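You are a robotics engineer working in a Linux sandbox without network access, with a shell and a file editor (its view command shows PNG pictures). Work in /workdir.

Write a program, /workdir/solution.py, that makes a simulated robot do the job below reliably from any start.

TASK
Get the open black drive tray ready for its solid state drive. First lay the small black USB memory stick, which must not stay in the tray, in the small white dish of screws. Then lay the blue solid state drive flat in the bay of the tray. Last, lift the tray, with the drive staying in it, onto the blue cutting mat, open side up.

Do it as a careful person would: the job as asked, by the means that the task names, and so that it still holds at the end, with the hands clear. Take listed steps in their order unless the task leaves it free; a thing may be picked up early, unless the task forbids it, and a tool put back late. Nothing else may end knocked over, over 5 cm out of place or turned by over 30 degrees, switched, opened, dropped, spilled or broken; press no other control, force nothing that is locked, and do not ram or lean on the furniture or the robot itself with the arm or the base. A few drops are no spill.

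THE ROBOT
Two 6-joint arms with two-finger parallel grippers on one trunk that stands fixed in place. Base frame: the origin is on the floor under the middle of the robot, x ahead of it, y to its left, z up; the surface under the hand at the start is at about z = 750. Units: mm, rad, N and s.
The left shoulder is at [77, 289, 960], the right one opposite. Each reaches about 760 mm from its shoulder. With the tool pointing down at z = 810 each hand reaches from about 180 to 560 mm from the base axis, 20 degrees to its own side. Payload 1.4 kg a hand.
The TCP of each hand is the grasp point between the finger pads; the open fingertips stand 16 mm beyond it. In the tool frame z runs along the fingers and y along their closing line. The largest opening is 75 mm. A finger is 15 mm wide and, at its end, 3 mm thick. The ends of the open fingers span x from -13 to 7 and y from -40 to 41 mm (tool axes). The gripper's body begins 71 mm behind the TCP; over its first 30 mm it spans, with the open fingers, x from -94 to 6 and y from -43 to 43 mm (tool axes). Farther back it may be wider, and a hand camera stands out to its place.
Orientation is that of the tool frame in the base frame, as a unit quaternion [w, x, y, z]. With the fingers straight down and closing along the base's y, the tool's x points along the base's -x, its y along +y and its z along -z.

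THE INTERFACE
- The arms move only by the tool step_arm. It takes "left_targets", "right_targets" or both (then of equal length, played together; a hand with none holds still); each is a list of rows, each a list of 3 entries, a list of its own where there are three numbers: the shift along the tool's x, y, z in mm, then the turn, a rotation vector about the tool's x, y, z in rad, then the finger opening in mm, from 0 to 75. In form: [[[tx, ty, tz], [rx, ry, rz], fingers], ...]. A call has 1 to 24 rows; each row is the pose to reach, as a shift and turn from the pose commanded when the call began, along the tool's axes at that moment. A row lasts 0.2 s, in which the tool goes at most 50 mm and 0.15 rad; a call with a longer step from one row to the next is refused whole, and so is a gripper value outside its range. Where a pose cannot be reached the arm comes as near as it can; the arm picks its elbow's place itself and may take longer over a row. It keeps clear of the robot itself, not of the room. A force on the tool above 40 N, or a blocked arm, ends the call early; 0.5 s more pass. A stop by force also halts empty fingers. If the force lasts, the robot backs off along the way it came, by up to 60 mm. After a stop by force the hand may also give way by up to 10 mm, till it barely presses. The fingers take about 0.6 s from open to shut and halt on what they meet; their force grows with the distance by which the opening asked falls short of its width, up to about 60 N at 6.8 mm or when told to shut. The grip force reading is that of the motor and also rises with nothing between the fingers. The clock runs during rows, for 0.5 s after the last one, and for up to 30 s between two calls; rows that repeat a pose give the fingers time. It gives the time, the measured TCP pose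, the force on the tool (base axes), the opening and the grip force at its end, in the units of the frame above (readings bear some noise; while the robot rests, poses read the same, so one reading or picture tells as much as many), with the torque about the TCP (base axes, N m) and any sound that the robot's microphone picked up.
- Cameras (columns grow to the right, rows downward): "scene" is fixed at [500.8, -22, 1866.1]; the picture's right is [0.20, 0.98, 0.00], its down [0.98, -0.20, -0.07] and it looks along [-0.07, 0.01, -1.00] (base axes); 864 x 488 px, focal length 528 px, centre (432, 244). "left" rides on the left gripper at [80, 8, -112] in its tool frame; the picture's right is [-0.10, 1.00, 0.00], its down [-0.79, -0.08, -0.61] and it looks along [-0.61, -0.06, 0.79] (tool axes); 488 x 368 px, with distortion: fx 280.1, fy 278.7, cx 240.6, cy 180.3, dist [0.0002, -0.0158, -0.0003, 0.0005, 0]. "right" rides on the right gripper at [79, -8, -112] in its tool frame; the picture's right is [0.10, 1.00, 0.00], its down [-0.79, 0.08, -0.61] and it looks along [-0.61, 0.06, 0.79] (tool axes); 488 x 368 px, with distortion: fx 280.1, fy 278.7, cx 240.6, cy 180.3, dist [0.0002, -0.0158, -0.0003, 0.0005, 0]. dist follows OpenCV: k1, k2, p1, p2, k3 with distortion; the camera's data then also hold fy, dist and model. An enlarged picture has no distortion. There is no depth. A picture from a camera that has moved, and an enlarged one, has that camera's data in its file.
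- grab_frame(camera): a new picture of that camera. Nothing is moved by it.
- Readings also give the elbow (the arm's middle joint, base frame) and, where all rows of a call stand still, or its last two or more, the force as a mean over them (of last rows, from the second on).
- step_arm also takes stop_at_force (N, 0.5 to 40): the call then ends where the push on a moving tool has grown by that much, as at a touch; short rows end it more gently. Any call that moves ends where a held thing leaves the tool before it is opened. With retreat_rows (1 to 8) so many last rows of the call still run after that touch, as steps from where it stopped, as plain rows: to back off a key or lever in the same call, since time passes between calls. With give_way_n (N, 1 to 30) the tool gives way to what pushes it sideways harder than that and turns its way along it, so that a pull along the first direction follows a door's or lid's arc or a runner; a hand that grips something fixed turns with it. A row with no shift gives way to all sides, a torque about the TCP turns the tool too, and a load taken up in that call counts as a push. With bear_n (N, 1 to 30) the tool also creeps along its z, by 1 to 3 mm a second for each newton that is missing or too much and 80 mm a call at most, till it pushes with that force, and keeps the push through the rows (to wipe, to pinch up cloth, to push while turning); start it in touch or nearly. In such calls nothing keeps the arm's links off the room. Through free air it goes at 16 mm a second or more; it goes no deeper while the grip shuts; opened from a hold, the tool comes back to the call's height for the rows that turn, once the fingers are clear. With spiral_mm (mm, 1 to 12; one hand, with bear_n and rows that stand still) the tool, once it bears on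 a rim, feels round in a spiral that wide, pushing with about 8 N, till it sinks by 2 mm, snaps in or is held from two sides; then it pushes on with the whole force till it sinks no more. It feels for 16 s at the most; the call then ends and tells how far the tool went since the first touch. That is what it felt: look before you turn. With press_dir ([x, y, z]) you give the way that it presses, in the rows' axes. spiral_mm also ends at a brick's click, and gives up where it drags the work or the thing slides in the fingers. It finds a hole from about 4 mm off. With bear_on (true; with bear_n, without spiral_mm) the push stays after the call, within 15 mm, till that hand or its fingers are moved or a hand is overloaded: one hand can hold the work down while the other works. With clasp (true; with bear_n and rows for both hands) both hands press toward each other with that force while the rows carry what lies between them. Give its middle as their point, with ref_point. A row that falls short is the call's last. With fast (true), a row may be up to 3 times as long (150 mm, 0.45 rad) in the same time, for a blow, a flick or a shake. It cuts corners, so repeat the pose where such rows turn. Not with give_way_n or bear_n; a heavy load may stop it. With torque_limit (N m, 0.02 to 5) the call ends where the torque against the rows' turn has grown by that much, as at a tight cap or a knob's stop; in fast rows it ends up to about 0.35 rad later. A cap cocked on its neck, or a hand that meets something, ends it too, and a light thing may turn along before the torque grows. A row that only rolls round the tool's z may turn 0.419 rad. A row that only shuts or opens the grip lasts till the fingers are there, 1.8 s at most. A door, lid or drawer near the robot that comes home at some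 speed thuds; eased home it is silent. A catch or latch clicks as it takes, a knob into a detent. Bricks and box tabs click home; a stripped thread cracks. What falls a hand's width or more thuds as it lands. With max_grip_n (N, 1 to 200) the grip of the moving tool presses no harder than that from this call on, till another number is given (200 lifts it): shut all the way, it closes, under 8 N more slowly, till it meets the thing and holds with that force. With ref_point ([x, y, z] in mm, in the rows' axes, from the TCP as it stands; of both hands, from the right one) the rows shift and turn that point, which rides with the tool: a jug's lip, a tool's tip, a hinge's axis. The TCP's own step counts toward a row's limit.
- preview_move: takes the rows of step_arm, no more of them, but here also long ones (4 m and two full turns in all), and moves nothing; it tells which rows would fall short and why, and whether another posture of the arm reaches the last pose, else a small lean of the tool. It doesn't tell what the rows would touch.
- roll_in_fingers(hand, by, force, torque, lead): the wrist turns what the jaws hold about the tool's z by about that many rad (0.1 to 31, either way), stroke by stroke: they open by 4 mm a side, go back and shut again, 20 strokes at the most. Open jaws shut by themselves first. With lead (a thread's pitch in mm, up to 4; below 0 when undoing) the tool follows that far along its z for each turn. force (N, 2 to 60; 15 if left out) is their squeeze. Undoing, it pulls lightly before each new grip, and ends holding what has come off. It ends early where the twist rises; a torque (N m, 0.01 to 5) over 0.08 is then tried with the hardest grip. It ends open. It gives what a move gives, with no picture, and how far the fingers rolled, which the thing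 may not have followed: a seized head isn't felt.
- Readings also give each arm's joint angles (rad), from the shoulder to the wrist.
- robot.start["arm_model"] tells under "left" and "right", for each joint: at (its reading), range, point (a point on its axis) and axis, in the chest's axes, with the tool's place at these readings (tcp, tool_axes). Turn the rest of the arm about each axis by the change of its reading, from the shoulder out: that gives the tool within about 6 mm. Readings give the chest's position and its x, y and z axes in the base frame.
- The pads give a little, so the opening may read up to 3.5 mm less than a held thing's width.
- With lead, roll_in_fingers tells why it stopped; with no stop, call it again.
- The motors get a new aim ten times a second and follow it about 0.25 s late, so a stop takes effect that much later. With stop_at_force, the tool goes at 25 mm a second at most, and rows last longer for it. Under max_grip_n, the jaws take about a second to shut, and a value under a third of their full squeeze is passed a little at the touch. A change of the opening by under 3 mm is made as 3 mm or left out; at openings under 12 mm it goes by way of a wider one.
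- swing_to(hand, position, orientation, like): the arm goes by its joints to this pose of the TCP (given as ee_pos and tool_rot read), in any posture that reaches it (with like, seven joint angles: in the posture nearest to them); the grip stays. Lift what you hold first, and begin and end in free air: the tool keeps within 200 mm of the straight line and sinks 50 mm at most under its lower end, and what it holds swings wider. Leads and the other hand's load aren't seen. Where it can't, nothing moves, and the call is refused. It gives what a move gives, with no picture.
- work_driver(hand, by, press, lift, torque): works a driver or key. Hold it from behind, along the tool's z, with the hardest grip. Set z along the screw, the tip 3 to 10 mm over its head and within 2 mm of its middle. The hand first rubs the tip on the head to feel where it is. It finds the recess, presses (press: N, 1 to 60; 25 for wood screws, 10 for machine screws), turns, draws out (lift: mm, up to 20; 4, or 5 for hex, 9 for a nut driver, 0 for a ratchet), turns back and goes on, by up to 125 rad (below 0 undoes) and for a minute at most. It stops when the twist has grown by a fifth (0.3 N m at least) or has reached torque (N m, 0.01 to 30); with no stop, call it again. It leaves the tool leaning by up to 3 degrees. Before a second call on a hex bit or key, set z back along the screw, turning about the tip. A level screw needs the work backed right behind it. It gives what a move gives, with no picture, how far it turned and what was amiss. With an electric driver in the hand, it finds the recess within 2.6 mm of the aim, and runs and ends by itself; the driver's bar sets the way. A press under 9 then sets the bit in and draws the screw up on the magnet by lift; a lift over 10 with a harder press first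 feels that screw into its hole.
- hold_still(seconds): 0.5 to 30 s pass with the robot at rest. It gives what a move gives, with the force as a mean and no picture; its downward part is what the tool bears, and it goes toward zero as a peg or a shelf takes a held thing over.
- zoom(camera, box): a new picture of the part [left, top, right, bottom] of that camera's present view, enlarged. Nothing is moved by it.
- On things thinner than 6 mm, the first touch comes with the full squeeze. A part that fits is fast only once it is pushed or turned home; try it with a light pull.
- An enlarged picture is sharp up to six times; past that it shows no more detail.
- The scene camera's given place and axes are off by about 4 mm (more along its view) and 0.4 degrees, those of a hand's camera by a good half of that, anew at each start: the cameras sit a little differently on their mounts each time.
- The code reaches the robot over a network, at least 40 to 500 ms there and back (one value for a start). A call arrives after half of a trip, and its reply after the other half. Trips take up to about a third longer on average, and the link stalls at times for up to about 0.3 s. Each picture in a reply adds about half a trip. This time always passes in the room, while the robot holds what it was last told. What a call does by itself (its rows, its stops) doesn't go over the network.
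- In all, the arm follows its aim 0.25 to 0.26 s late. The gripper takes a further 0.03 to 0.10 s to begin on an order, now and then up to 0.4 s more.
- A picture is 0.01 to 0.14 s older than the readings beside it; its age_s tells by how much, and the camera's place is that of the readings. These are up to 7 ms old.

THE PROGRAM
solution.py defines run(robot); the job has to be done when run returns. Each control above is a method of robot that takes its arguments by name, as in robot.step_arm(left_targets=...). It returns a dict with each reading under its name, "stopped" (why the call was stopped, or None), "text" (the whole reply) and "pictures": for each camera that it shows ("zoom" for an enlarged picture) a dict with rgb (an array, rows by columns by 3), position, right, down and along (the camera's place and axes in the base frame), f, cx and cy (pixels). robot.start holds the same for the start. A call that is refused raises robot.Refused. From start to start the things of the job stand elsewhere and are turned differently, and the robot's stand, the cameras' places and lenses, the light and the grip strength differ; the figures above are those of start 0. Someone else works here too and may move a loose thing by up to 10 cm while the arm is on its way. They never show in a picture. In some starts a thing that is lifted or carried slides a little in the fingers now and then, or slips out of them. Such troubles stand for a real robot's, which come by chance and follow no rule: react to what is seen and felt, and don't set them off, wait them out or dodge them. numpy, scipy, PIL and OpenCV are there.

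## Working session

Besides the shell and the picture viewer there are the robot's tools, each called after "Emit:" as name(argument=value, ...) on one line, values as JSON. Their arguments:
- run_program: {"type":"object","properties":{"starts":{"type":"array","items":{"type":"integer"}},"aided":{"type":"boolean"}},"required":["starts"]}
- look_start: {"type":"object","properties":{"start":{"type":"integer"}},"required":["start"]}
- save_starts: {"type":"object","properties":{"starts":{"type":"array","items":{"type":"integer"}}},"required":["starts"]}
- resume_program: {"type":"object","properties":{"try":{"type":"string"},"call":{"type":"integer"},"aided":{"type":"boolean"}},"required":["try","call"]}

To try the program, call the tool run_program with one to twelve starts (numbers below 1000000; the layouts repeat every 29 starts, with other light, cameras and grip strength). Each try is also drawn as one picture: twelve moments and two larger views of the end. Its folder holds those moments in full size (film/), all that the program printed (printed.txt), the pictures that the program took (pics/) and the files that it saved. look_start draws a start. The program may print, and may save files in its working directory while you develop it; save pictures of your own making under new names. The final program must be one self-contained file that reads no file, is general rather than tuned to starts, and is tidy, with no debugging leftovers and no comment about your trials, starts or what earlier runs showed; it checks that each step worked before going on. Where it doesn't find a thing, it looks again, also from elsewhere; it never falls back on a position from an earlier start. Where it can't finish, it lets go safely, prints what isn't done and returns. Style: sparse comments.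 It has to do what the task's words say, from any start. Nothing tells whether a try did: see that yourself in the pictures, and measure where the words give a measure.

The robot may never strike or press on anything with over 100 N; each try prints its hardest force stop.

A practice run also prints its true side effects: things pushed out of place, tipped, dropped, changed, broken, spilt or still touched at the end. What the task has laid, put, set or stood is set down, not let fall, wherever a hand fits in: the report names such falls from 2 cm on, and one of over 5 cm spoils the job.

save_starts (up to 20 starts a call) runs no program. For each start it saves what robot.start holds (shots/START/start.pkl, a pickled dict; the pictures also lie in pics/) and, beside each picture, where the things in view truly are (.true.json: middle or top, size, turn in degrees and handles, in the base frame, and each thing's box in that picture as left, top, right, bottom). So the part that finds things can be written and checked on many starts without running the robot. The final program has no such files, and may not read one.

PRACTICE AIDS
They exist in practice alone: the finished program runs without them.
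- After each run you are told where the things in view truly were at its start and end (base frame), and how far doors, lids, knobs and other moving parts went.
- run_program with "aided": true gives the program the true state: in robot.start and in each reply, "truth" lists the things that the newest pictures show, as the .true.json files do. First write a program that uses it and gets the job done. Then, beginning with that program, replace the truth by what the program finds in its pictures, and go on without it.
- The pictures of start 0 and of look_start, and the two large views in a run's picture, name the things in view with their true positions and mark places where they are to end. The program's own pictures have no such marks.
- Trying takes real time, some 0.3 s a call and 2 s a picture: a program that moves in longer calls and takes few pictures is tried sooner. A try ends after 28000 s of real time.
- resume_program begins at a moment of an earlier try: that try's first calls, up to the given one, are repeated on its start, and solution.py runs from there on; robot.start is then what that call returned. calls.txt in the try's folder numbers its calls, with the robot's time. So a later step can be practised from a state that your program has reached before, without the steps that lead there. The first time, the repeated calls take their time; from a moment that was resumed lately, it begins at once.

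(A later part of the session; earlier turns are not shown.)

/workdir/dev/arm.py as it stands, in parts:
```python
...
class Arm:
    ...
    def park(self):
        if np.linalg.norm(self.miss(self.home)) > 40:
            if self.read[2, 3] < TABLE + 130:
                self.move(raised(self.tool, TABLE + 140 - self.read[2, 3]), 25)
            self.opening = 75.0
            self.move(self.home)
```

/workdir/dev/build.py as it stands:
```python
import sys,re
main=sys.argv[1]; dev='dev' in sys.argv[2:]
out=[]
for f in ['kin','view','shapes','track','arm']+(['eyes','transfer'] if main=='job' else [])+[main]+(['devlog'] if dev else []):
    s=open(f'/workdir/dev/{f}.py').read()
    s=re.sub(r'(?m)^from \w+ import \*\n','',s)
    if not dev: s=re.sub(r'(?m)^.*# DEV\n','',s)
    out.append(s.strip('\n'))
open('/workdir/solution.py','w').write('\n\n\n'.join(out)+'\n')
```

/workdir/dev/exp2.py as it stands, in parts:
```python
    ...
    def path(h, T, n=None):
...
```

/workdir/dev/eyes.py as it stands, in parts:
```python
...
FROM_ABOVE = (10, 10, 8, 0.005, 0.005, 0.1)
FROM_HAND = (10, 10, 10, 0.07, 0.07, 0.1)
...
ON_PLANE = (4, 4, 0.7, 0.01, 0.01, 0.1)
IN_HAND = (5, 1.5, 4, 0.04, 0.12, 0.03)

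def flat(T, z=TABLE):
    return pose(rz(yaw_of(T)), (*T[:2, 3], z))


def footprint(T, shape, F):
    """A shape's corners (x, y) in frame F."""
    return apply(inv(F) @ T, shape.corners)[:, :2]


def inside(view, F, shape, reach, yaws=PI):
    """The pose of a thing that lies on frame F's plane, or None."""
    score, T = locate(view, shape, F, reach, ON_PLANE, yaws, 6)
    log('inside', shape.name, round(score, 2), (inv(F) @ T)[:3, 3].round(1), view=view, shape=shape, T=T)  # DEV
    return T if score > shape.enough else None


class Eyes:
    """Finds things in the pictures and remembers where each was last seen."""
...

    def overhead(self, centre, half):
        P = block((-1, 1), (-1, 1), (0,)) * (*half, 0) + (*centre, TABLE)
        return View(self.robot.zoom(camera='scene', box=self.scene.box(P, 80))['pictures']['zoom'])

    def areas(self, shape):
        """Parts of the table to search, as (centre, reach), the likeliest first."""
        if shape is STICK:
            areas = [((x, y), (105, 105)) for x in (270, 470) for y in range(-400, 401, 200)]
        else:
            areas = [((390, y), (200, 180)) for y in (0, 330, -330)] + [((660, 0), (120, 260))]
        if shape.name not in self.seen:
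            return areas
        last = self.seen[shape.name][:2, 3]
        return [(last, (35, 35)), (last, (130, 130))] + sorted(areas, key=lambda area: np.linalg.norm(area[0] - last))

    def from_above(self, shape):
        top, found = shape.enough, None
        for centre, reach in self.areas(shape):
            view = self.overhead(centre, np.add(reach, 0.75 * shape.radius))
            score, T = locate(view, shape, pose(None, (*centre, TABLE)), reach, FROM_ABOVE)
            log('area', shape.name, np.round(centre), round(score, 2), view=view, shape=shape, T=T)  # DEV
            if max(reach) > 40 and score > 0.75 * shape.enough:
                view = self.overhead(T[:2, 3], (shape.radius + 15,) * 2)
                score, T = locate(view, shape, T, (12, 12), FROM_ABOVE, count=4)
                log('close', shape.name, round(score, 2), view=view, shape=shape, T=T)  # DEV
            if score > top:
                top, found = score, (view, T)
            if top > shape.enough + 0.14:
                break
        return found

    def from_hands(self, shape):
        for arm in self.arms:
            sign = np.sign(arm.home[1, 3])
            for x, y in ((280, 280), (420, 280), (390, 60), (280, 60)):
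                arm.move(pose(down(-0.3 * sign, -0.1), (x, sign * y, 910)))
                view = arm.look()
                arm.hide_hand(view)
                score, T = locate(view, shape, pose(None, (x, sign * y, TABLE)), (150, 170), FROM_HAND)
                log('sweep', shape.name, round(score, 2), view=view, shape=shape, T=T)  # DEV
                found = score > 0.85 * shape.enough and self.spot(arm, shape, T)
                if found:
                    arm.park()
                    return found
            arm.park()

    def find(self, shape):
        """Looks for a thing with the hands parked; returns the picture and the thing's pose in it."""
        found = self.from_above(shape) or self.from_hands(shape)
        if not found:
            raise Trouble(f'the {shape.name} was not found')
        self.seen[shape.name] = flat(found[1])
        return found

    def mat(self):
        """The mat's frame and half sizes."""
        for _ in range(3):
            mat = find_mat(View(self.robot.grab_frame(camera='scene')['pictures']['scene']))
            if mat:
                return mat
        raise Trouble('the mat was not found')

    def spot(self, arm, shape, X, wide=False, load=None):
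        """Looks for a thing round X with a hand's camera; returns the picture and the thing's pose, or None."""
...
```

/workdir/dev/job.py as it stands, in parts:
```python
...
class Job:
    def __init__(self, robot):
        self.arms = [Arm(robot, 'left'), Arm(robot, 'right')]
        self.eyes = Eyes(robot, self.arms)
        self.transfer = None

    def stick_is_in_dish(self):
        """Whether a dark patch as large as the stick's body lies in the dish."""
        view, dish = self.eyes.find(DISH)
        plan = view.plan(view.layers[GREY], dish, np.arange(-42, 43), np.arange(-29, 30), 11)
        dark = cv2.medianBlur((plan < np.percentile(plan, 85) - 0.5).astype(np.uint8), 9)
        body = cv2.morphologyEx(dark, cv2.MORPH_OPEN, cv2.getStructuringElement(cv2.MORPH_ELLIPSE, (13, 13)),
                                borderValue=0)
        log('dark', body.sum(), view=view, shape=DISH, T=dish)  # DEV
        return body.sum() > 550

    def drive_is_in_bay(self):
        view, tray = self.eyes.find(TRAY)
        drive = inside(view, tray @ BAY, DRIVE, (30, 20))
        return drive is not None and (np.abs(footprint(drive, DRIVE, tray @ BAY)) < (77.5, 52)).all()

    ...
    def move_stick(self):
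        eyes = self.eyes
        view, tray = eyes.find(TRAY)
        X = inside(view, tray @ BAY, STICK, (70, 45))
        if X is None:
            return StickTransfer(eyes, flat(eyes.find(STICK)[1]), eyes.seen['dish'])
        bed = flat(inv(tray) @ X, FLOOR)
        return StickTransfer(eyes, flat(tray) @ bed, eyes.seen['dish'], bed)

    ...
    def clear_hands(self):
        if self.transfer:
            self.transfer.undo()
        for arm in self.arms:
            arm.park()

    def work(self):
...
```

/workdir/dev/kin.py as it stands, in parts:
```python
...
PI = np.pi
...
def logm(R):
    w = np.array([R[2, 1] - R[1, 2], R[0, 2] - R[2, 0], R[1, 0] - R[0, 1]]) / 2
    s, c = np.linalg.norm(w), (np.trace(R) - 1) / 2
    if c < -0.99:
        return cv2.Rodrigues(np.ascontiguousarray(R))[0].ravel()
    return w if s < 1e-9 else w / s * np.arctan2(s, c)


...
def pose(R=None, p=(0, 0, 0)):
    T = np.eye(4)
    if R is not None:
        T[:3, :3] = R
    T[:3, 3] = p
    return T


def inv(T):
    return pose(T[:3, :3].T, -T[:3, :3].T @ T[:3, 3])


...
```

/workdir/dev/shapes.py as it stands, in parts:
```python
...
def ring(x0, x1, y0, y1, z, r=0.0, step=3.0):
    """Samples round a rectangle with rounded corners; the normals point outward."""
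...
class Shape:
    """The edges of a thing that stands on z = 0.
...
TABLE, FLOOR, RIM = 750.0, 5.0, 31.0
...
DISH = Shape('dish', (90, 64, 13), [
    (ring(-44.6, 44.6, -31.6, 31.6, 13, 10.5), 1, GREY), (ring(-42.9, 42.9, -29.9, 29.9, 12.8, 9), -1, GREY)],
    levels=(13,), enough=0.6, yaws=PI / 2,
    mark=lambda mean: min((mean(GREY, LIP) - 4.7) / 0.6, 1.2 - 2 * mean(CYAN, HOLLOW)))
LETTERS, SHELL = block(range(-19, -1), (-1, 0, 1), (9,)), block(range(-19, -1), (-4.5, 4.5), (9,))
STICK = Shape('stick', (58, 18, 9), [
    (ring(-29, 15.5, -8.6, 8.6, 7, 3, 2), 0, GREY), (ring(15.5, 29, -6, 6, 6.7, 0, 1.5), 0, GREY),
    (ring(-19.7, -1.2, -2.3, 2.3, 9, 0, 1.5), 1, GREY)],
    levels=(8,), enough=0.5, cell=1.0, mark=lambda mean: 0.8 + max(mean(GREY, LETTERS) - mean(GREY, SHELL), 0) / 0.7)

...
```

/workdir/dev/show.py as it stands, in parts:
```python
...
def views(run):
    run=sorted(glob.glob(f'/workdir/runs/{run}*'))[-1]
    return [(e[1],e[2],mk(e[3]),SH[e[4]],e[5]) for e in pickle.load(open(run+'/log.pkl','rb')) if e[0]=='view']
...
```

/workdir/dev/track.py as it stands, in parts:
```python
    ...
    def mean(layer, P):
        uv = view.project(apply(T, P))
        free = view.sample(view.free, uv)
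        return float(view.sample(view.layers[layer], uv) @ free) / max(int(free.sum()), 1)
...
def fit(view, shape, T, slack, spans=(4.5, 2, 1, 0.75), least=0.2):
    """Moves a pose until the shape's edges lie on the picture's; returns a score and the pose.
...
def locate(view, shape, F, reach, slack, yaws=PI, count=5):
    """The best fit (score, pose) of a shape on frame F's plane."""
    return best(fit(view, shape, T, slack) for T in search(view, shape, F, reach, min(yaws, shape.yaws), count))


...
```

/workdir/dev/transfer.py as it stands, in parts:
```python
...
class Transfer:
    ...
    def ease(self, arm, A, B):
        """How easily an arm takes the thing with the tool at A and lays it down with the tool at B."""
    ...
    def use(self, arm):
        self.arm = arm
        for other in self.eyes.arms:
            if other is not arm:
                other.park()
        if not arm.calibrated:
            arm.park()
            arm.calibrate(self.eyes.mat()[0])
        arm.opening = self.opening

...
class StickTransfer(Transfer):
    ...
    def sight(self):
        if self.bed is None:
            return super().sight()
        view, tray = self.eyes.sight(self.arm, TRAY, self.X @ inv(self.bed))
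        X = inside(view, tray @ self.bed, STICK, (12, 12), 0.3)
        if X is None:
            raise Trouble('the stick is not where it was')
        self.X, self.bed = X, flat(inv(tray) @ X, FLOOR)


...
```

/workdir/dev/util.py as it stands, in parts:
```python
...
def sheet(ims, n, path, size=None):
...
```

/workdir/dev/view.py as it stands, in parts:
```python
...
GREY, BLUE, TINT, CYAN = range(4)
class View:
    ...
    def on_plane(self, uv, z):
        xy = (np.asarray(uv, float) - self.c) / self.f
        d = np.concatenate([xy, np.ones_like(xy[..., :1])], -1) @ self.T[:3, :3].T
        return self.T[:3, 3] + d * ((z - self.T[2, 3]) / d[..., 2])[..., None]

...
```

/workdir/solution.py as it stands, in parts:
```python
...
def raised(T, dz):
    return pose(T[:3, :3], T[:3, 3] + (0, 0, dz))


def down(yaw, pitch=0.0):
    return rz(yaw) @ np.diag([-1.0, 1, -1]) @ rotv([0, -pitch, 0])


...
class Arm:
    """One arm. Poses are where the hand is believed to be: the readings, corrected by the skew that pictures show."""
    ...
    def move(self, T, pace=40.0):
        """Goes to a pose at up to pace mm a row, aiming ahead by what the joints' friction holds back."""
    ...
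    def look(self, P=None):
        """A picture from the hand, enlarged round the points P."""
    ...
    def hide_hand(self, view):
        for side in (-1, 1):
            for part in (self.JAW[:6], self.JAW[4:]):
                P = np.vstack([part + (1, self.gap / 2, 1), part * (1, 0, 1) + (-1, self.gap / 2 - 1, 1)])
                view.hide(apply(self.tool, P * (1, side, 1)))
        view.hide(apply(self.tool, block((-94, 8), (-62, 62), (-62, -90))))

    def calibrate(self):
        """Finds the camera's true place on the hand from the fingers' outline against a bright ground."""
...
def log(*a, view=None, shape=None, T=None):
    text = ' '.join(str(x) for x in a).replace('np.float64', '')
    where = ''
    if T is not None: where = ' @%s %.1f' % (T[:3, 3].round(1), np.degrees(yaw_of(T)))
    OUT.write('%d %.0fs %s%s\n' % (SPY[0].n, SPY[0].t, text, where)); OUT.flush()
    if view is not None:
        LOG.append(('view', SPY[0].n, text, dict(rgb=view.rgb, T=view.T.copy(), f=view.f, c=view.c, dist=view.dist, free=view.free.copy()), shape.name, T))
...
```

```bash
cd /workdir/dev; sed -i 's/^SH=.*/SH={s.name:s for s in (TRAY,DRIVE,DISH,STICK,fingers(75))}/' show.py; cat > t17.py <<'E'
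import sys,re; sys.path.insert(0,'/workdir/dev')
from show import *
from eyes import *
ims=[]
for run in ['008_start0']+['009_start%d'%k for k in range(1,7)]:
    out=[]; k=0
    for n,text,view,sh,T in views(run):
        if sh is DISH and re.match('close|area',text) and view.f[0]>2500:
            s,dish=locate(view,DISH,flat(T),(12,12),FROM_ABOVE,count=4)
            if s<0.6: out.append('(%.2f)'%s); continue
            plan = view.plan(view.layers[GREY], dish, np.arange(-42, 43), np.arange(-29, 30), 11)
            dark = cv2.medianBlur((plan < np.percentile(plan, 85) - 0.5).astype(np.uint8), 9)
            body = cv2.morphologyEx(dark, cv2.MORPH_OPEN, cv2.getStructuringElement(cv2.MORPH_ELLIPSE, (13, 13)),borderValue=0)
            out.append('%d:%.2f:%d'%(n,s,body.sum())); k+=1
            if k<=2:
                im=view.plan(view.rgb, dish, np.arange(-42, 43,.25), np.arange(-29, 30,.25), 11)
                cs,_=cv2.findContours(cv2.resize(body,None,fx=4,fy=4,interpolation=cv2.INTER_NEAREST),cv2.RETR_LIST,cv2.CHAIN_APPROX_SIMPLE); cv2.drawContours(im,cs,-1,(255,0,0),1); ims.append(im)
    print(run,*out)
sheet(ims,4,'a.png')
E
python3 t17.py
```

```text
008_start0 (0.00) (0.00) (0.27) (0.27) 11:0.87:0 55:0.89:492 106:0.89:475 134:0.89:482 148:0.90:482
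009_start1 5:0.89:0 47:0.91:0 87:0.90:0 141:0.90:0 181:0.91:0 209:0.90:0
009_start2 (0.05) (0.45) 9:0.71:0
009_start3 (0.00) (0.19) 9:0.84:0 53:0.88:990 55:0.88:989 57:0.88:989 (0.02) (0.20) 105:0.88:995 107:0.88:991 109:0.88:991 (0.02) (0.20) 190:0.88:997 192:0.88:1002 194:0.88:1001 (0.16) (0.50) 226:0.88:985 228:0.88:991 230:0.88:1007 (0.10) (0.50)
009_start4 (0.49) 8:0.87:0 43:0.89:859 87:0.88:859 124:0.88:850
009_start5 (0.25) (0.49) 9:0.80:0 59:0.82:576 139:0.82:566 177:0.81:556
009_start6 (0.00) (0.31) 9:0.86:0 51:0.87:630 53:0.88:634 55:0.88:660 (0.31) 121:0.88:673 123:0.88:634 125:0.88:667 (0.21) (0.49) 159:0.88:695 161:0.88:663 163:0.88:681 (0.26) (0.26) (0.55)
```

View /workdir/dev/a.png

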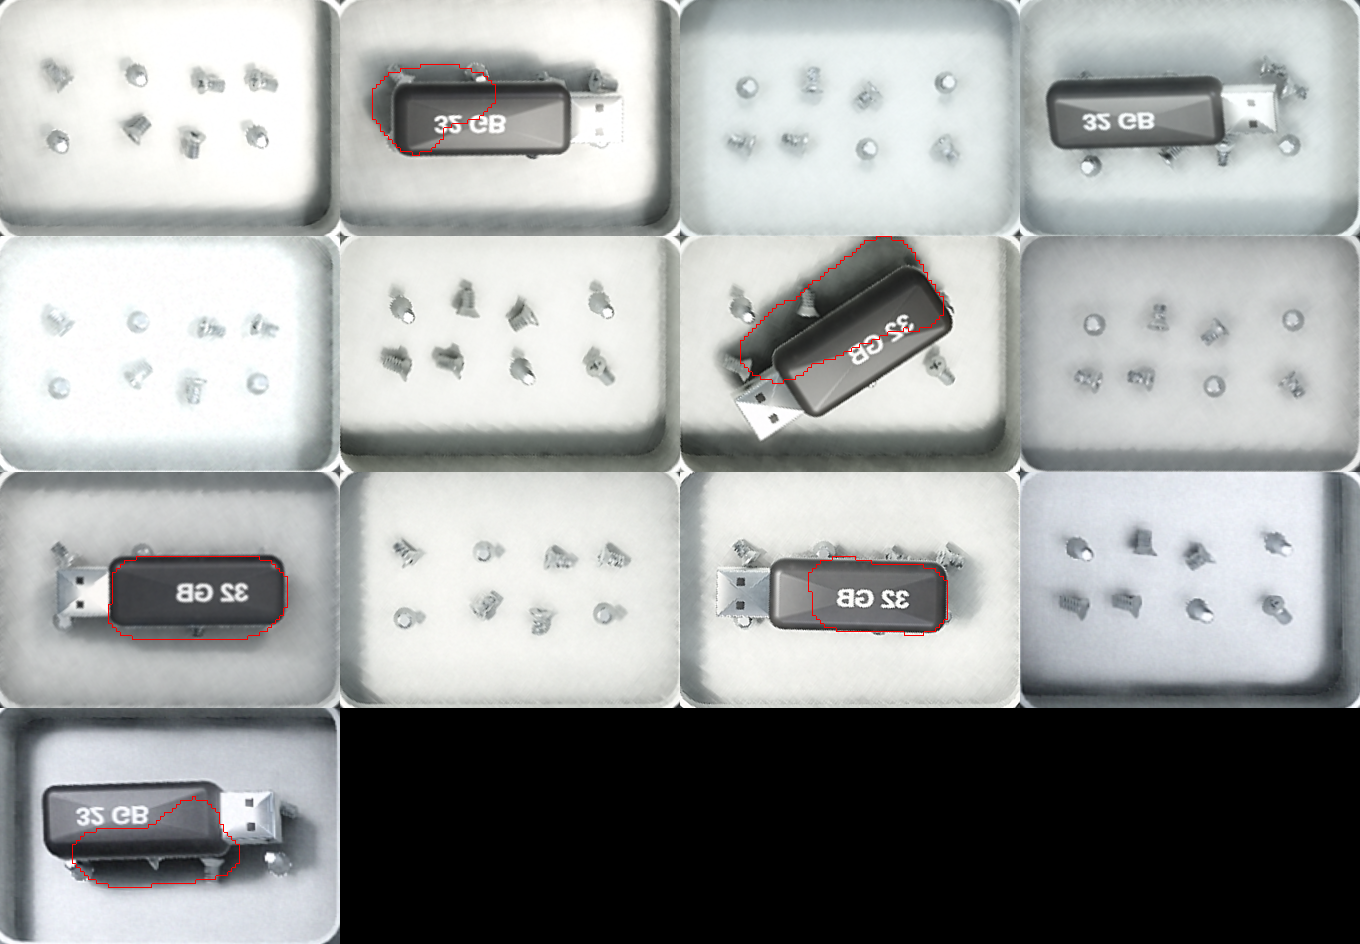

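```bash
cd /workdir/dev; cat > t17.py <<'E'
import sys,re; sys.path.insert(0,'/workdir/dev')
from show import *
from eyes import *
BACK = Shape('stick', (58, 18, 9), [(ring(-29, 15.5, -8.6, 8.6, 7, 3, 2), 0, GREY), (ring(15.5, 29, -6, 6, 6.7, 0, 1.5), 0, GREY)],levels=(8,), enough=0.5, cell=1.0)
DARK = Shape('stick', (58, 18, 9), [(ring(-29, 15.5, -8.6, 8.6, 7, 3, 2), -1, GREY), (ring(15.5, 29, -6, 6, 6.7, 0, 1.5), 0, GREY)],levels=(8,), enough=0.5, cell=1.0)
for run in ['008_start0']+['009_start%d'%k for k in range(1,7)]:
    k=0
    for n,text,view,sh,T in views(run):
        if sh is DISH and re.match('close|area',text) and view.f[0]>2000:
            s,dish=locate(view,DISH,flat(T),(12,12),FROM_ABOVE,count=4)
            if s<0.6: continue
            k+=1
            if k<=2: print(run,n,*['%.2f'%locate(view,S,dish@pose(None,(0,0,5)),(25,20),sl,PI,6)[0] for S in (STICK,BACK,DARK) for sl in (ON_PLANE,(4,4,2,.1,.1,.1))])
        if text.startswith('inside stick') and n<13:
            print('   in tray/dish',n,text[:18],*['%.2f'%locate(view,S,T,(25,20),ON_PLANE,PI,6)[0] for S in (STICK,BACK,DARK)])
E
python3 t17.py
```

```text
008_start0 11 0.29 0.29 0.43 0.44 0.29 0.29
   in tray/dish 11 inside stick 0.29  0.39 0.46 0.42
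008_start0 55 0.69 0.73 0.75 0.85 0.75 0.85
009_start1 5 0.23 0.23 0.36 0.36 0.29 0.29
   in tray/dish 5 inside stick 0.23  0.31 0.38 0.38
   in tray/dish 7 inside stick 0.76  0.76 0.77 0.65
009_start1 47 0.70 0.77 0.83 0.90 0.83 0.90
009_start2 9 0.22 0.28 0.38 0.39 0.32 0.32
   in tray/dish 10 inside stick 0.22  0.29 0.46 0.45
   in tray/dish 12 inside stick 0.82  0.82 0.81 0.75
009_start2 52 0.90 0.92 0.90 0.93 0.91 0.93
009_start3 9 0.32 0.32 0.38 0.38 0.21 0.21
   in tray/dish 9 inside stick 0.31  0.45 0.50 0.42
   in tray/dish 11 inside stick 0.75  0.76 0.84 0.83
009_start3 53 0.63 0.69 0.59 0.72 0.61 0.79
009_start4 8 0.27 0.27 0.42 0.42 0.27 0.27
   in tray/dish 8 inside stick 0.27  0.31 0.38 0.38
   in tray/dish 10 inside stick 0.78  0.78 0.76 0.80
009_start4 43 0.81 0.89 0.85 0.93 0.85 0.93
009_start5 9 0.27 0.27 0.38 0.39 0.33 0.33
   in tray/dish 9 inside stick 0.26  0.29 0.41 0.36
   in tray/dish 11 inside stick 0.77  0.77 0.82 0.82
009_start5 59 0.79 0.80 0.84 0.86 0.84 0.86
009_start6 9 0.40 0.40 0.50 0.50 0.46 0.46
   in tray/dish 10 inside stick 0.4 [ 0.50 0.52 0.45
   in tray/dish 12 inside stick 0.73  0.73 0.81 0.74
009_start6 51 0.71 0.75 0.76 0.83 0.69 0.86
```

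```bash
cd /workdir/dev; cat > t18.py <<'E'
import sys,re,time; sys.path.insert(0,'/workdir/dev')
from show import *
from eyes import *
BACK = Shape('stick', (58, 18, 9), [(ring(-29, 15.5, -8.6, 8.6, 7, 3, 2), 0, GREY), (ring(15.5, 29, -6, 6, 6.7, 0, 1.5), 0, GREY)],levels=(8,), enough=0.5, cell=1.0,mark=lambda mean: 0.85 + max(mean(GREY, LETTERS) - mean(GREY, SHELL), 0) / 1)
for run in ['008_start0']+['009_start%d'%k for k in range(1,7)]:
    out=[]; fp=[]
    for n,text,view,sh,T in views(run):
        if sh is STICK and re.match('in hand|stick',text):
            r=[fit(view,S,T,IN_HAND if 'hand' in text else ON_PLANE) for S in (STICK,BACK)]; E=inv(r[0][1])@r[1][1]
            out.append('%s %.2f/%.2f(%.1fmm %.0fd)'%(text[:2],r[0][0],r[1][0],np.linalg.norm(E[:3,3]),np.degrees(np.linalg.norm(logm(E[:3,:3])))))
        if text.startswith('area dish') and n<11:
            c=view.on_plane(view.c*0+[view.w/2,view.h/2],750); t=time.time()
            for S in (STICK,BACK):
                s,X=locate(view,S,pose(None,c),(200,200),FROM_ABOVE); fp.append('%.2f@%d,%d'%(s,*X[:2,3]))
    print(run,*out); print('    ',*fp,round(time.time()-t,1))
E
python3 t18.py
```

```text
008_start0 st 0.66/0.64(3.1mm 3d) st 0.67/0.71(1.0mm 2d) st 0.74/0.72(1.2mm 1d) in 0.81/0.87(0.4mm 1d) in 0.74/0.77(0.2mm 0d) in 0.73/0.80(2.3mm 2d)
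     0.83@385,18 0.82@385,18 0.69@558,314 0.71@542,411 0.71@574,-402 0.74@574,-402 3.7
009_start1 st 0.72/0.74(1.0mm 2d) st 0.74/0.78(0.5mm 1d) st 0.79/0.76(0.2mm 0d) in 0.76/0.81(0.2mm 0d) in 0.75/0.81(0.3mm 0d) in 0.74/0.81(0.3mm 1d)
     0.83@259,61 0.80@259,61 3.8
009_start2 st 0.77/0.83(0.4mm 1d) st 0.80/0.82(0.4mm 1d) st 0.81/0.85(0.6mm 2d) in 0.80/0.93(0.4mm 0d) in 0.72/0.80(1.4mm 1d) in 0.75/0.87(0.5mm 0d)
     0.91@405,59 0.90@405,59 0.71@591,469 0.69@595,469 0.64@594,-454 0.51@539,-204 0.39@472,27 0.44@473,26 3.6
009_start3 st 0.79/0.81(0.3mm 0d) st 0.79/0.77(0.4mm 1d) st 0.83/0.86(0.3mm 0d) in 0.69/0.85(0.9mm 1d) in 0.61/0.76(0.3mm 0d) in 0.68/0.78(1.6mm 2d)
     0.80@434,54 0.76@434,54 0.63@579,411 0.71@537,451 0.64@533,-372 0.78@533,-372 3.8
009_start4 st 0.74/0.75(1.3mm 0d) st 0.78/0.78(0.3mm 0d) st 0.70/0.65(0.1mm 0d) in 0.74/0.77(0.6mm 1d) in 0.72/0.75(0.1mm 1d) in 0.70/0.66(0.3mm 1d)
     0.81@297,-61 0.76@297,-61 0.55@509,295 0.59@338,175 0.60@589,-438 0.67@544,-463 3.8
009_start5 st 0.75/0.77(0.4mm 1d) st 0.75/0.75(0.5mm 1d) st 0.82/0.80(0.1mm 0d) st 0.80/0.76(0.1mm 0d) in 0.76/0.86(0.5mm 1d) in 0.77/0.86(0.4mm 1d) in 0.76/0.87(0.5mm 1d)
     0.84@315,-19 0.82@315,-19 0.63@557,321 0.71@535,417 0.61@524,-421 0.64@536,-415 3.7
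009_start6 st 0.80/0.86(0.3mm 1d) st 0.77/0.75(0.4mm 1d) st 0.74/0.73(0.3mm 1d) in 0.78/0.88(0.9mm 1d) in 0.76/0.89(0.8mm 0d) in 0.69/0.78(0.9mm 0d)
     0.84@283,-6 0.84@283,-6 0.63@555,318 0.73@537,415 0.63@540,-415 0.78@530,-420 0.62@734,70 0.68@735,70 3.7
```

```bash
cd /workdir/dev; python3 - <<'E'
s=open('job.py').read()
a=s.index("    def stick_is_in_dish"); b=s.index("    def drive_is_in_bay")
s=s[:a]+'''    def stick_is_in_dish(self):
        view, dish = self.eyes.find(DISH)
        stick = inside(view, raised(dish, 5), STICK, (25, 20), ON_SCREWS)
        return stick is not None and (np.abs(footprint(stick, STICK, dish)) < (46, 33)).all()

'''+s[b:]
s=s.replace("""        if X is None:
            return StickTransfer(""","""        if X is None:
            eyes.seen.setdefault('stick', flat(tray))
            return StickTransfer(""")
s=s.replace("""        for arm in self.arms:
            arm.park()
""","""        self.eyes.park()
""")
s=s.replace("""        self.arms = [Arm(robot, 'left'), Arm(robot, 'right')]
        self.eyes = Eyes(robot, self.arms)
""","""        self.eyes = Eyes(robot, [Arm(robot, 'left'), Arm(robot, 'right')])
""")
open('job.py','w').write(s)
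s=open('eyes.py').read()
s=s.replace("IN_HAND = (","ON_SCREWS = (4, 4, 2, 0.1, 0.1, 0.1)\nIN_HAND = (")
s=s.replace("def inside(view, F, shape, reach, yaws=PI):","def inside(view, F, shape, reach, slack=ON_PLANE, yaws=PI):").replace("locate(view, shape, F, reach, ON_PLANE, yaws, 6)","locate(view, shape, F, reach, slack, yaws, 6)")
a=s.index("        if shape is STICK:\n            areas"); b=s.index("    def from_above")
s=s[:a]+'''        table = [((390, y), (200, 180)) for y in (0, 330, -330)] + [((660, 0), (120, 260))]
        if shape.name not in self.seen:
            return table
        last = self.seen[shape.name][:2, 3]
        near = [(last, (35, 35)), (last, (130, 130))]
        if shape is STICK:  # too many other things look like it
            return near
        return near + sorted(table, key=lambda area: np.linalg.norm(area[0] - last))

'''+s[b:]
a=s.index("    def from_hands"); b=s.index("    def find(")
s=s[:a]+'''    def from_hands(self, shape):
        found = None
        for (centre, reach), offset in product(self.areas(shape), ((-60, 40), (0, -40))):
            T = pose(down(0), (*np.add(centre, offset), TABLE + 160))
            arm = self.arms[int(T[1, 3] < 0)]
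            if not found and arm.ease(T) > 0.5:
                self.park(but=arm)
                arm.move(T)
                view = arm.look()
                arm.hide_hand(view)
                score, T = locate(view, shape, pose(None, (*centre, TABLE)), reach, FROM_HAND)
                log('sweep', shape.name, round(score, 2), view=view, shape=shape, T=T)  # DEV
                found = score > 0.85 * shape.enough and self.spot(arm, shape, T)
        self.park()
        return found

'''+s[b:]
s=s.replace("    def overhead(","""    def park(self, but=None):
        for arm in self.arms:
            if arm is not but:
                arm.park()

    def overhead(""")
open('eyes.py','w').write(s)
s=open('transfer.py').read()
s=s.replace("""        for other in self.eyes.arms:
            if other is not arm:
                other.park()
        if not arm.calibrated:
            arm.park()
            arm.calibrate(self.eyes.mat()[0])
""","""        self.eyes.park(but=arm if arm.calibrated else None)
        if not arm.calibrated:
            arm.calibrate(self.eyes.mat()[0])
""")
s=s.replace("inside(view, tray @ self.bed, STICK, (12, 12), 0.3)","inside(view, tray @ self.bed, STICK, (12, 12), yaws=0.3)")
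open('transfer.py','w').write(s)
s=open('shapes.py').read().replace("mark=lambda mean: 0.8 + max(","mark=lambda mean: 0.85 + max(")
open('shapes.py','w').write(s)
E
python3 build.py job dev; python3 -m pyflakes ../solution.py 2>&1 | head; python3 -c "
import sys; sys.path.insert(0,'/workdir'); import solution"
```

```text
python3.13: No module named pyflakes
```

Emit:
run_program(starts=[7,8], aided=true)

```text
start 7: the program ran to its end; ended at 253 s after 169 calls; force stops 0; side effects: none; picture: runs/011_start7/film.png
truly, at the start (base frame, mm): usb stick middle [344.0, -55.0, 759.0], turned 118.0 degrees; white screw dish top [405.0, -212.0, 751.0], turned 105.0 degrees; solid state drive middle [213.0, 172.0, 753.0], turned 90.0 degrees; black enclosure tray bay top [348.0, -54.0, 755.0], turned 28.0 degrees; enclosure tray middle [362.0, -46.0, 766.0], turned 28.0 degrees; blue cutting mat top [650.0, -50.0, 753.0], turned -90.0 degrees; drive screw middle [392.0, -190.0, 755.0], turned -167.0 degrees; drive screw middle [394.0, -207.0, 754.0], turned -42.0 degrees; drive screw middle [405.0, -185.0, 754.0], turned -119.0 degrees; drive screw middle [408.0, -198.0, 754.0], turned 0.0 degrees; drive screw middle [402.0, -219.0, 754.0], turned -53.0 degrees; screw dish middle [405.0, -212.0, 756.0], turned 105.0 degrees; drive screw middle [415.0, -216.0, 755.0], turned 143.0 degrees; hard drive middle [535.0, 375.0, 763.0], turned -86.0 degrees; cutting mat middle [649.0, -49.0, 751.0], turned -90.0 degrees; screwdriver middle [574.0, -398.0, 757.0], turned -153.0 degrees
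truly, at the end (base frame, mm): usb stick middle [407.0, -218.0, 762.0], turned 104.0 degrees; white screw dish top [405.0, -212.0, 751.0], turned 105.0 degrees; solid state drive middle [585.0, -145.0, 761.0], turned -87.0 degrees; black enclosure tray bay top [582.0, -142.0, 758.0], turned -89.0 degrees; enclosure tray middle [582.0, -158.0, 769.0], turned -89.0 degrees; blue cutting mat top [650.0, -50.0, 753.0], turned -90.0 degrees; hard drive middle [525.0, 570.0, 763.0], turned -95.0 degrees; hard drive middle [535.0, 375.0, 763.0], turned -86.0 degrees; square usb plug middle [546.0, -531.0, 756.0], turned 160.0 degrees; screwdriver middle [574.0, -398.0, 757.0], turned -153.0 degrees; drive screw middle [402.0, -219.0, 754.0], turned -53.0 degrees; drive screw middle [394.0, -207.0, 754.0], turned -44.0 degrees; screw dish middle [405.0, -212.0, 756.0], turned 105.0 degrees; drive screw middle [415.0, -216.0, 755.0], turned 143.0 degrees; drive screw middle [392.0, -190.0, 755.0], turned -167.0 degrees; drive screw middle [408.0, -198.0, 754.0], turned 0.0 degrees
truly, parts that move: black enclosure power switch turns from -12 (shut) to 12 (open) degrees: -12 at the start, -12 to -12 on the way, -12 at the end; grey enclosure power switch turns from -12 (shut) to 12 (open) degrees: -12 at the start, -12 to -12 on the way, -12 at the end
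the right arm stopped short: stopped in row 2 (right hand): the held thing left the tool; the commanded pose is now the measured one

start 8: the program ran to its end; ended at 174 s after 115 calls; force stops 0; side effects: none; picture: runs/011_start8/film.png
truly, at the start (base frame, mm): usb stick middle [389.0, 44.0, 759.0], turned 90.0 degrees; white screw dish top [366.0, -159.0, 751.0], turned 43.0 degrees; solid state drive middle [482.0, 228.0, 753.0], turned -75.0 degrees; black enclosure tray bay top [393.0, 44.0, 755.0], turned 0.0 degrees; enclosure tray middle [409.0, 44.0, 766.0], turned 0.0 degrees; blue cutting mat top [700.0, -50.0, 753.0], turned -90.0 degrees; drive screw middle [379.0, -137.0, 755.0], turned 131.0 degrees; drive screw middle [358.0, -159.0, 754.0], turned -115.0 degrees; drive screw middle [341.0, -171.0, 755.0], turned 70.0 degrees; screw dish middle [366.0, -159.0, 756.0], turned 43.0 degrees; drive screw middle [367.0, -169.0, 755.0], turned 81.0 degrees; drive screw middle [352.0, -183.0, 754.0], turned 152.0 degrees; hard drive middle [585.0, 375.0, 763.0], turned -86.0 degrees; cutting mat middle [699.0, -49.0, 751.0], turned -90.0 degrees
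truly, at the end (base frame, mm): usb stick middle [362.0, -164.0, 762.0], turned 43.0 degrees; white screw dish top [366.0, -159.0, 751.0], turned 43.0 degrees; solid state drive middle [655.0, 82.0, 761.0], turned 0.0 degrees; black enclosure tray bay top [653.0, 83.0, 758.0], turned 0.0 degrees; enclosure tray middle [669.0, 83.0, 769.0], turned 0.0 degrees; blue cutting mat top [700.0, -50.0, 753.0], turned -90.0 degrees; hard drive middle [575.0, 570.0, 763.0], turned -95.0 degrees; hard drive middle [585.0, 375.0, 763.0], turned -86.0 degrees; square usb plug middle [596.0, -531.0, 756.0], turned 160.0 degrees; screw dish middle [366.0, -159.0, 756.0], turned 43.0 degrees; screwdriver middle [624.0, -398.0, 757.0], turned -153.0 degrees
truly, parts that move: screw box lid turns from 0 (shut) to 150 (open) degrees: -0 at the start, -0 to -0 on the way, -0 at the end; black enclosure power switch turns from -12 (shut) to 12 (open) degrees: -12 at the start, -12 to -12 on the way, -12 at the end
```

```bash
cd /workdir/dev; sed 's/  */ /g' ../runs/011_start7/dev.txt | cut -c1-150
```

```text
3 9s area dish [390 0] 0.35 @[201.8 152.2 754.4] 0.9
4 9s area dish [390 330] 0.58 @[531.2 382.8 744.7] 4.3
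5 9s close dish 0.5 @[545.6 365.1 738.3] 94.1
6 9s area dish [ 390 -330] 0.84 @[ 410.7 -217.4 762.4] -75.1
7 9s close dish 0.92 @[ 411.5 -216.2 770.6] -75.2
7 9s inside stick 0.4 [ 29. -19.5 0.2] @[ 400. -249.2 775.8] -74.6
8 9s area tray [390 0] 0.88 @[366.3 -52.3 749.5] 27.7
9 9s close tray 0.84 @[366.8 -52.5 754.5] 27.7
9 9s inside stick 0.81 [-3.5 -0. 0. ] @[349.2 -61.7 759.5] 118.2
9 9s plan stick right 0.55 pitch 0 at [352. -66. 774.] 118 to [ 412. -216. 758.] 105 place 180 ease 1.0
12 19s calibrate right 0.89 [-3.4 1. 1.9] @[-3.4 1. 1.9] 0.0
14 24s sight dish 0.91 shift [-8.3 1.9 2.6] tilt [1.6 0.9] @[ 403.2 -214.2 752.6] -72.3
16 27s sight tray 0.9 shift [-5.2 5.9 -0.4] tilt [ 1.3 -0.6] @[361.6 -46.5 749.6] 30.6
16 27s inside stick 0.83 [-0.6 0.1 0.1] @[347.6 -58.6 754.8] 121.0
18 29s sight tray 0.93 shift [-0.2 1. -0.2] tilt [-0. -0.2] @[364.2 -46.9 749.7] 30.7
18 29s inside stick 0.79 [ 1.2 -0. -0.1] @[346.8 -56.7 754.5] 121.1
18 29s miss 40 [ 1.7 -1.3 0.1] z 754.5
20 31s sight tray 0.92 shift [-0. 0.2 -0.2] tilt [ 0. -0.] @[364.2 -46.9 749.3] 30.7
20 31s inside stick 0.75 [-0.1 0.1 -0. ] @[346.7 -56.7 754.3] 121.1
20 31s miss 12 [-0.4 -0.5 1. ] z 754.3
21 32s lower [-0. 0.2 -0.3]
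22 35s gap 17.4
23 37s gap 17.4
24 37s in hand 0.75 [2.4 0.3 0.1] [ 0.6 -3. -0.7] @[345.1 -55.9 794. ] 120.1
25 41s gap 17.4
26 41s in hand 0.76 [ 2.8 0.2 -3.4] [-0.1 3.9 0.4] @[ 403.6 -208.9 792.3] 108.2
27 41s again dish 0.85 shift [ 0.9 -1.8 -0.9] @[ 407.2 -214.3 751.6] -72.7
29 42s again dish 0.81 shift [-0.3 0.3 -0.1] @[ 406.9 -214. 751.5] -72.6
30 44s lower [ 0.1 0.2 -1. ]
30 44s gap 17.4
31 44s in hand 0.78 [-0.6 0.1 -0.1] [ 0.2 -2.4 0.2] @[ 406.9 -214.3 774.5] 107.5
32 44s again dish 0.86 shift [-0.1 0.4 -0.3] @[ 406.8 -213.6 751.2] -72.5
34 47s lower [-0.3 -0.3 0.2]
35 48s touch 5.6857369782865135 -0.2 [ 409.8 -222.2 779.1]
36 49s touch 3 -0.9 [ 409.9 -222. 775.4]
37 50s touch 3 -0.5 [ 409.3 -222.3 772.8]
38 51s touch 3 1.1 [ 409.7 -222.1 771.4]
39 52s touch 3 3.9 [ 409.7 -222.1 771.2]
40 52s gap 17.4
46 67s area dish [ 406. -212.] 0.93 @[ 411.5 -216.3 769.6] -75.2
46 67s inside stick 0.9 [ 5.6 -0.3 -0. ] @[ 412.7 -221.8 774.6] 103.6
47 67s area tray [364. -47.] 0.86 @[366.7 -52.6 754.6] 27.7
47 67s inside drive 0.02 [-6.4 -7.1 -0. ] @[349.8 -69.5 759.5] 27.6
48 67s area drive [390 0] 0.98 @[219. 163.7 760.5] 89.9
49 67s close drive 0.97 @[218.3 164.2 758.2] 90.0
49 67s plan drive left 0.51 pitch 0 at [263. 164. 767.] -90 to [352. -60. 755.] 28 place 0 ease 1.0
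53 77s calibrate left 0.9 [-6. 1.6 6.4] @[-6. 1.6 6.4] 0.0
55 80s sight drive 0.98 shift [-0.5 -6.3 -2.2] tilt [-4.2 2.2] @[217.9 157.9 747.8] 88.2
57 82s sight drive 0.97 shift [-2.1 -2.4 0.9] tilt [-0.6 0.2] @[206.5 160.3 749. ] 87.9
58 84s lower [-1.3 0.1 0.2]
59 85s touch 7.5 2.1 [207.3 159.9 772. ]
60 86s touch 3 4.2 [208. 159.7 771.1]
62 90s drawn [236. 164. 770.] [-14. 2.5 5.9]
64 93s sight drive 0.99 shift [-29.3 2.9 -0.5] tilt [ 0. -0.1] @[221.8 163.3 748.5] 89.2
64 93s plan drive left 0.51 pitch 0 at [267. 163. 766.] -91 to [352. -60. 755.] 28 place 0 ease 1.0
66 94s sight drive 0.99 shift [-0.3 -2.1 1.1] tilt [0.1 0. ] @[221.5 161.1 749.6] 89.0
68 96s sight drive 0.98 shift [-1.5 -0.8 -0.7] tilt [-0.2 0.1] @[220.1 160.3 748.9] 89.0
69 98s lower [-0.7 -0.7 -0.4]
70 99s touch 7.5 2.6 [221.4 161. 771.6]
72 103s drawn [253.2 162.5 770.4] [-10.6 1.2 5. ]
74 106s sight drive 0.99 shift [-31.4 0.7 -0.3] tilt [ 0.2 -0.1] @[233.6 161.1 748.6] 91.4
74 106s plan drive left 0.52 pitch 0 at [279. 161. 766.] -89 to [352. -60. 755.] 28 place 0 ease 1.0
76 109s sight drive 0.99 shift [-0.8 -6.8 1.5] tilt [-0. 0.9] @[233.1 154.1 750. ] 91.4
78 111s sight drive 0.99 shift [-1.3 -1.1 -0.9] tilt [0.1 0.1] @[231.6 154.9 749.1] 91.5
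79 113s lower [-0.6 -0.6 -0.1]
80 114s touch 7.5 2.1 [233.2 154.7 771.6]
81 115s touch 3 4.7 [233.5 154.4 771.2]
83 119s drawn [263. 158.3 770.9] [-11.5 3.7 6.5]
85 122s sight drive 0.99 shift [-27.4 4. -0.1] tilt [ 0.1 -0. ] @[249.2 159. 749. ] 88.2
85 122s plan drive right 1.08 pitch 15 at [249. 156. 767.] 88 to [352. -60. 755.] 28 place 0 ease 1.0
90 135s sight tray 0.92 shift [-5.6 4.1 -1.8] tilt [ 0.9 -0.3] @[361.1 -48.5 748.2] 30.7
92 139s sight drive 0.99 shift [8.7 9.3 3.8] tilt [ 0.1 -1.1] @[258. 168.2 752.8] 93.1
94 141s sight drive 0.99 shift [ 2.1 -0.1 0. ] tilt [-0.1 -0.1] @[260.3 165.8 752.7] 92.8
94 141s miss 25 [-0.5 -1.9 -1.1] z 752.7
97 144s sight drive 0.99 shift [-0.1 0.2 0.1] tilt [-0.1 0. ] @[260.2 165.9 752.8] 92.7
97 144s miss 9 [-0.2 -0.7 -1. ] z 752.8
99 145s sight drive 0.99 shift [-0.2 0.1 0. ] tilt [0. 0.] @[260. 166. 752.8] 92.8
99 145s miss 9 [-0.2 -0.7 -0.9] z 752.8
100 146s lower [-1.7 -1.4 -0.4]
101 148s gap 69.0
102 150s gap 69.0
103 150s in hand 0.96 [0.1 0. 0.2] [-0. -0.1 0. ] @[257.8 164.9 787.7] 92.8
106 158s gap 69.0
107 158s in hand 0.98 [ 0. -0. -0.] [0. 0. 0.] @[349.4 -56.5 794.9] 30.9
108 158s again tray 0.83 shift [ 1.5 -0.7 0.6] @[364.3 -49.8 749. ] 30.4
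110 160s again tray 0.84 shift [-0.6 -0.1 -0.2] @[363.7 -49.9 748.8] 30.4
111 162s lower [ 1.2 -0.7 0.5]
111 162s gap 69.0
112 162s in hand 0.99 [-0. 0. -0.] [0. 0. 0.] @[349.9 -56.7 770.4] 30.5
113 162s again tray 0.9 shift [-1. 1.1 -0.3] @[362.7 -48.8 748.5] 30.6
115 164s lower [-0.2 0. 0.6]
116 165s touch 6.999216619348658 2.9 [344.8 -59.8 770.8]
117 166s gap 69.0
122 177s area dish [ 412. -216.] 0.92 @[ 411.5 -216.3 769.6] -75.2
122 177s inside stick 0.91 [ 5.6 -0.4 -0.2] @[ 412.6 -221.8 774.4] 103.6
123 177s area tray [363. -49.] 0.74 @[366.7 -52.8 754.6] 27.7
123 177s inside drive 0.99 [ 0.6 -0.3 0.2] @[352.9 -60.4 759.8] 27.7
125 177s plan tray right 1.71 pitch -8 at [392. -98. 781.] 28 to [ 603. -142. 753.] -90 place -90 ease 0.81
127 184s sight tray 0.93 shift [-9.2 2.6 4.8] tilt [ 0.4 -0.8] @[357.5 -50.1 754.8] 30.5
129 186s sight tray 0.89 shift [ 0.8 1.1 -1.1] tilt [ 0.3 -0.1] @[359.1 -50.7 752.9] 30.7
129 186s miss 28 [ 1.5 -0.9 -2.8] z 752.7
130 188s lower [-0.9 0.6 -0.1]
131 190s gap 1.2
132 192s gap 1.2
133 192s in hand 0.84 [ 0.7 -0.1 -0.7] [-0.5 -0. -0.2] @[360.2 -51.7 779.2] 30.4
134 194s REPLY stopped in row 2 (right hand): the held thing left the tool; the commanded pose is now the measured one {'stopped in row 2 (right hand)
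134 194s PRINT the right arm stopped short: stopped in row 2 (right hand): the held thing left the tool; the commanded pose is now the measured one
139 203s area dish [ 412. -216.] 0.92 @[ 411.5 -216.3 769.6] -75.2
139 203s inside stick 0.91 [ 5.6 -0.4 -0.1] @[ 412.6 -221.8 774.5] 103.6
140 203s area tray [361. -52.] 0.72 @[366.9 -60.4 754.8] 28.7
140 203s inside drive 0.99 [2.6 3.3 0.2] @[353.2 -64.2 759.9] 30.8
142 203s plan tray right 1.7 pitch 0 at [ 392. -106. 781.] 29 to [ 588. -157. 753.] -90 place -90 ease 1.0
144 211s sight tray 0.9 shift [-5.6 1.3 0.5] tilt [-0.7 0.2] @[361.3 -59.2 750.5] 31.6
146 213s sight tray 0.89 shift [ 0.3 0.6 -0. ] tilt [0.2 0.1] @[360. -58.1 751. ] 31.7
146 213s miss 28 [-0.5 -0.5 -3.4] z 751.0
148 216s lower [ 0.2 -0.1 1.3]
149 218s gap 0.9
150 220s gap 0.9
151 220s in hand 0.88 [-0.6 -0.1 -0.5] [-0.3 0.1 -0.1] @[358.6 -60.3 779. ] 31.7
154 233s gap 0.9
155 233s in hand 0.88 [ 0.3 -0.1 -0.1] [-0.1 0.1 -0. ] @[ 578.3 -155.2 783.4] -86.6
156 235s lower [-0.7 2.5 0.5]
157 236s touch 9 0.4 [ 526.8 -157.2 788.4]
158 237s touch 3 0.9 [ 527. -157. 785.9]
159 238s touch 3 2.7 [ 528.7 -156.9 784.7]
160 239s touch 3 5.6 [ 528.8 -157.2 784.6]
161 240s gap 0.9
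167 251s area dish [ 412. -216.] 0.93 @[ 411.5 -216.3 769.6] -75.2
167 251s inside stick 0.91 [ 5.6 -0.4 -0.2] @[ 412.6 -221.8 774.5] 103.6
168 251s area tray [ 581. -153.] 0.72 @[ 587.2 -164.7 755.5] -89.4
168 251s inside drive 0.98 [2.6 3.1 0.2] @[ 590.1 -150.8 760.8] -87.4
169 251s cpu 15
```

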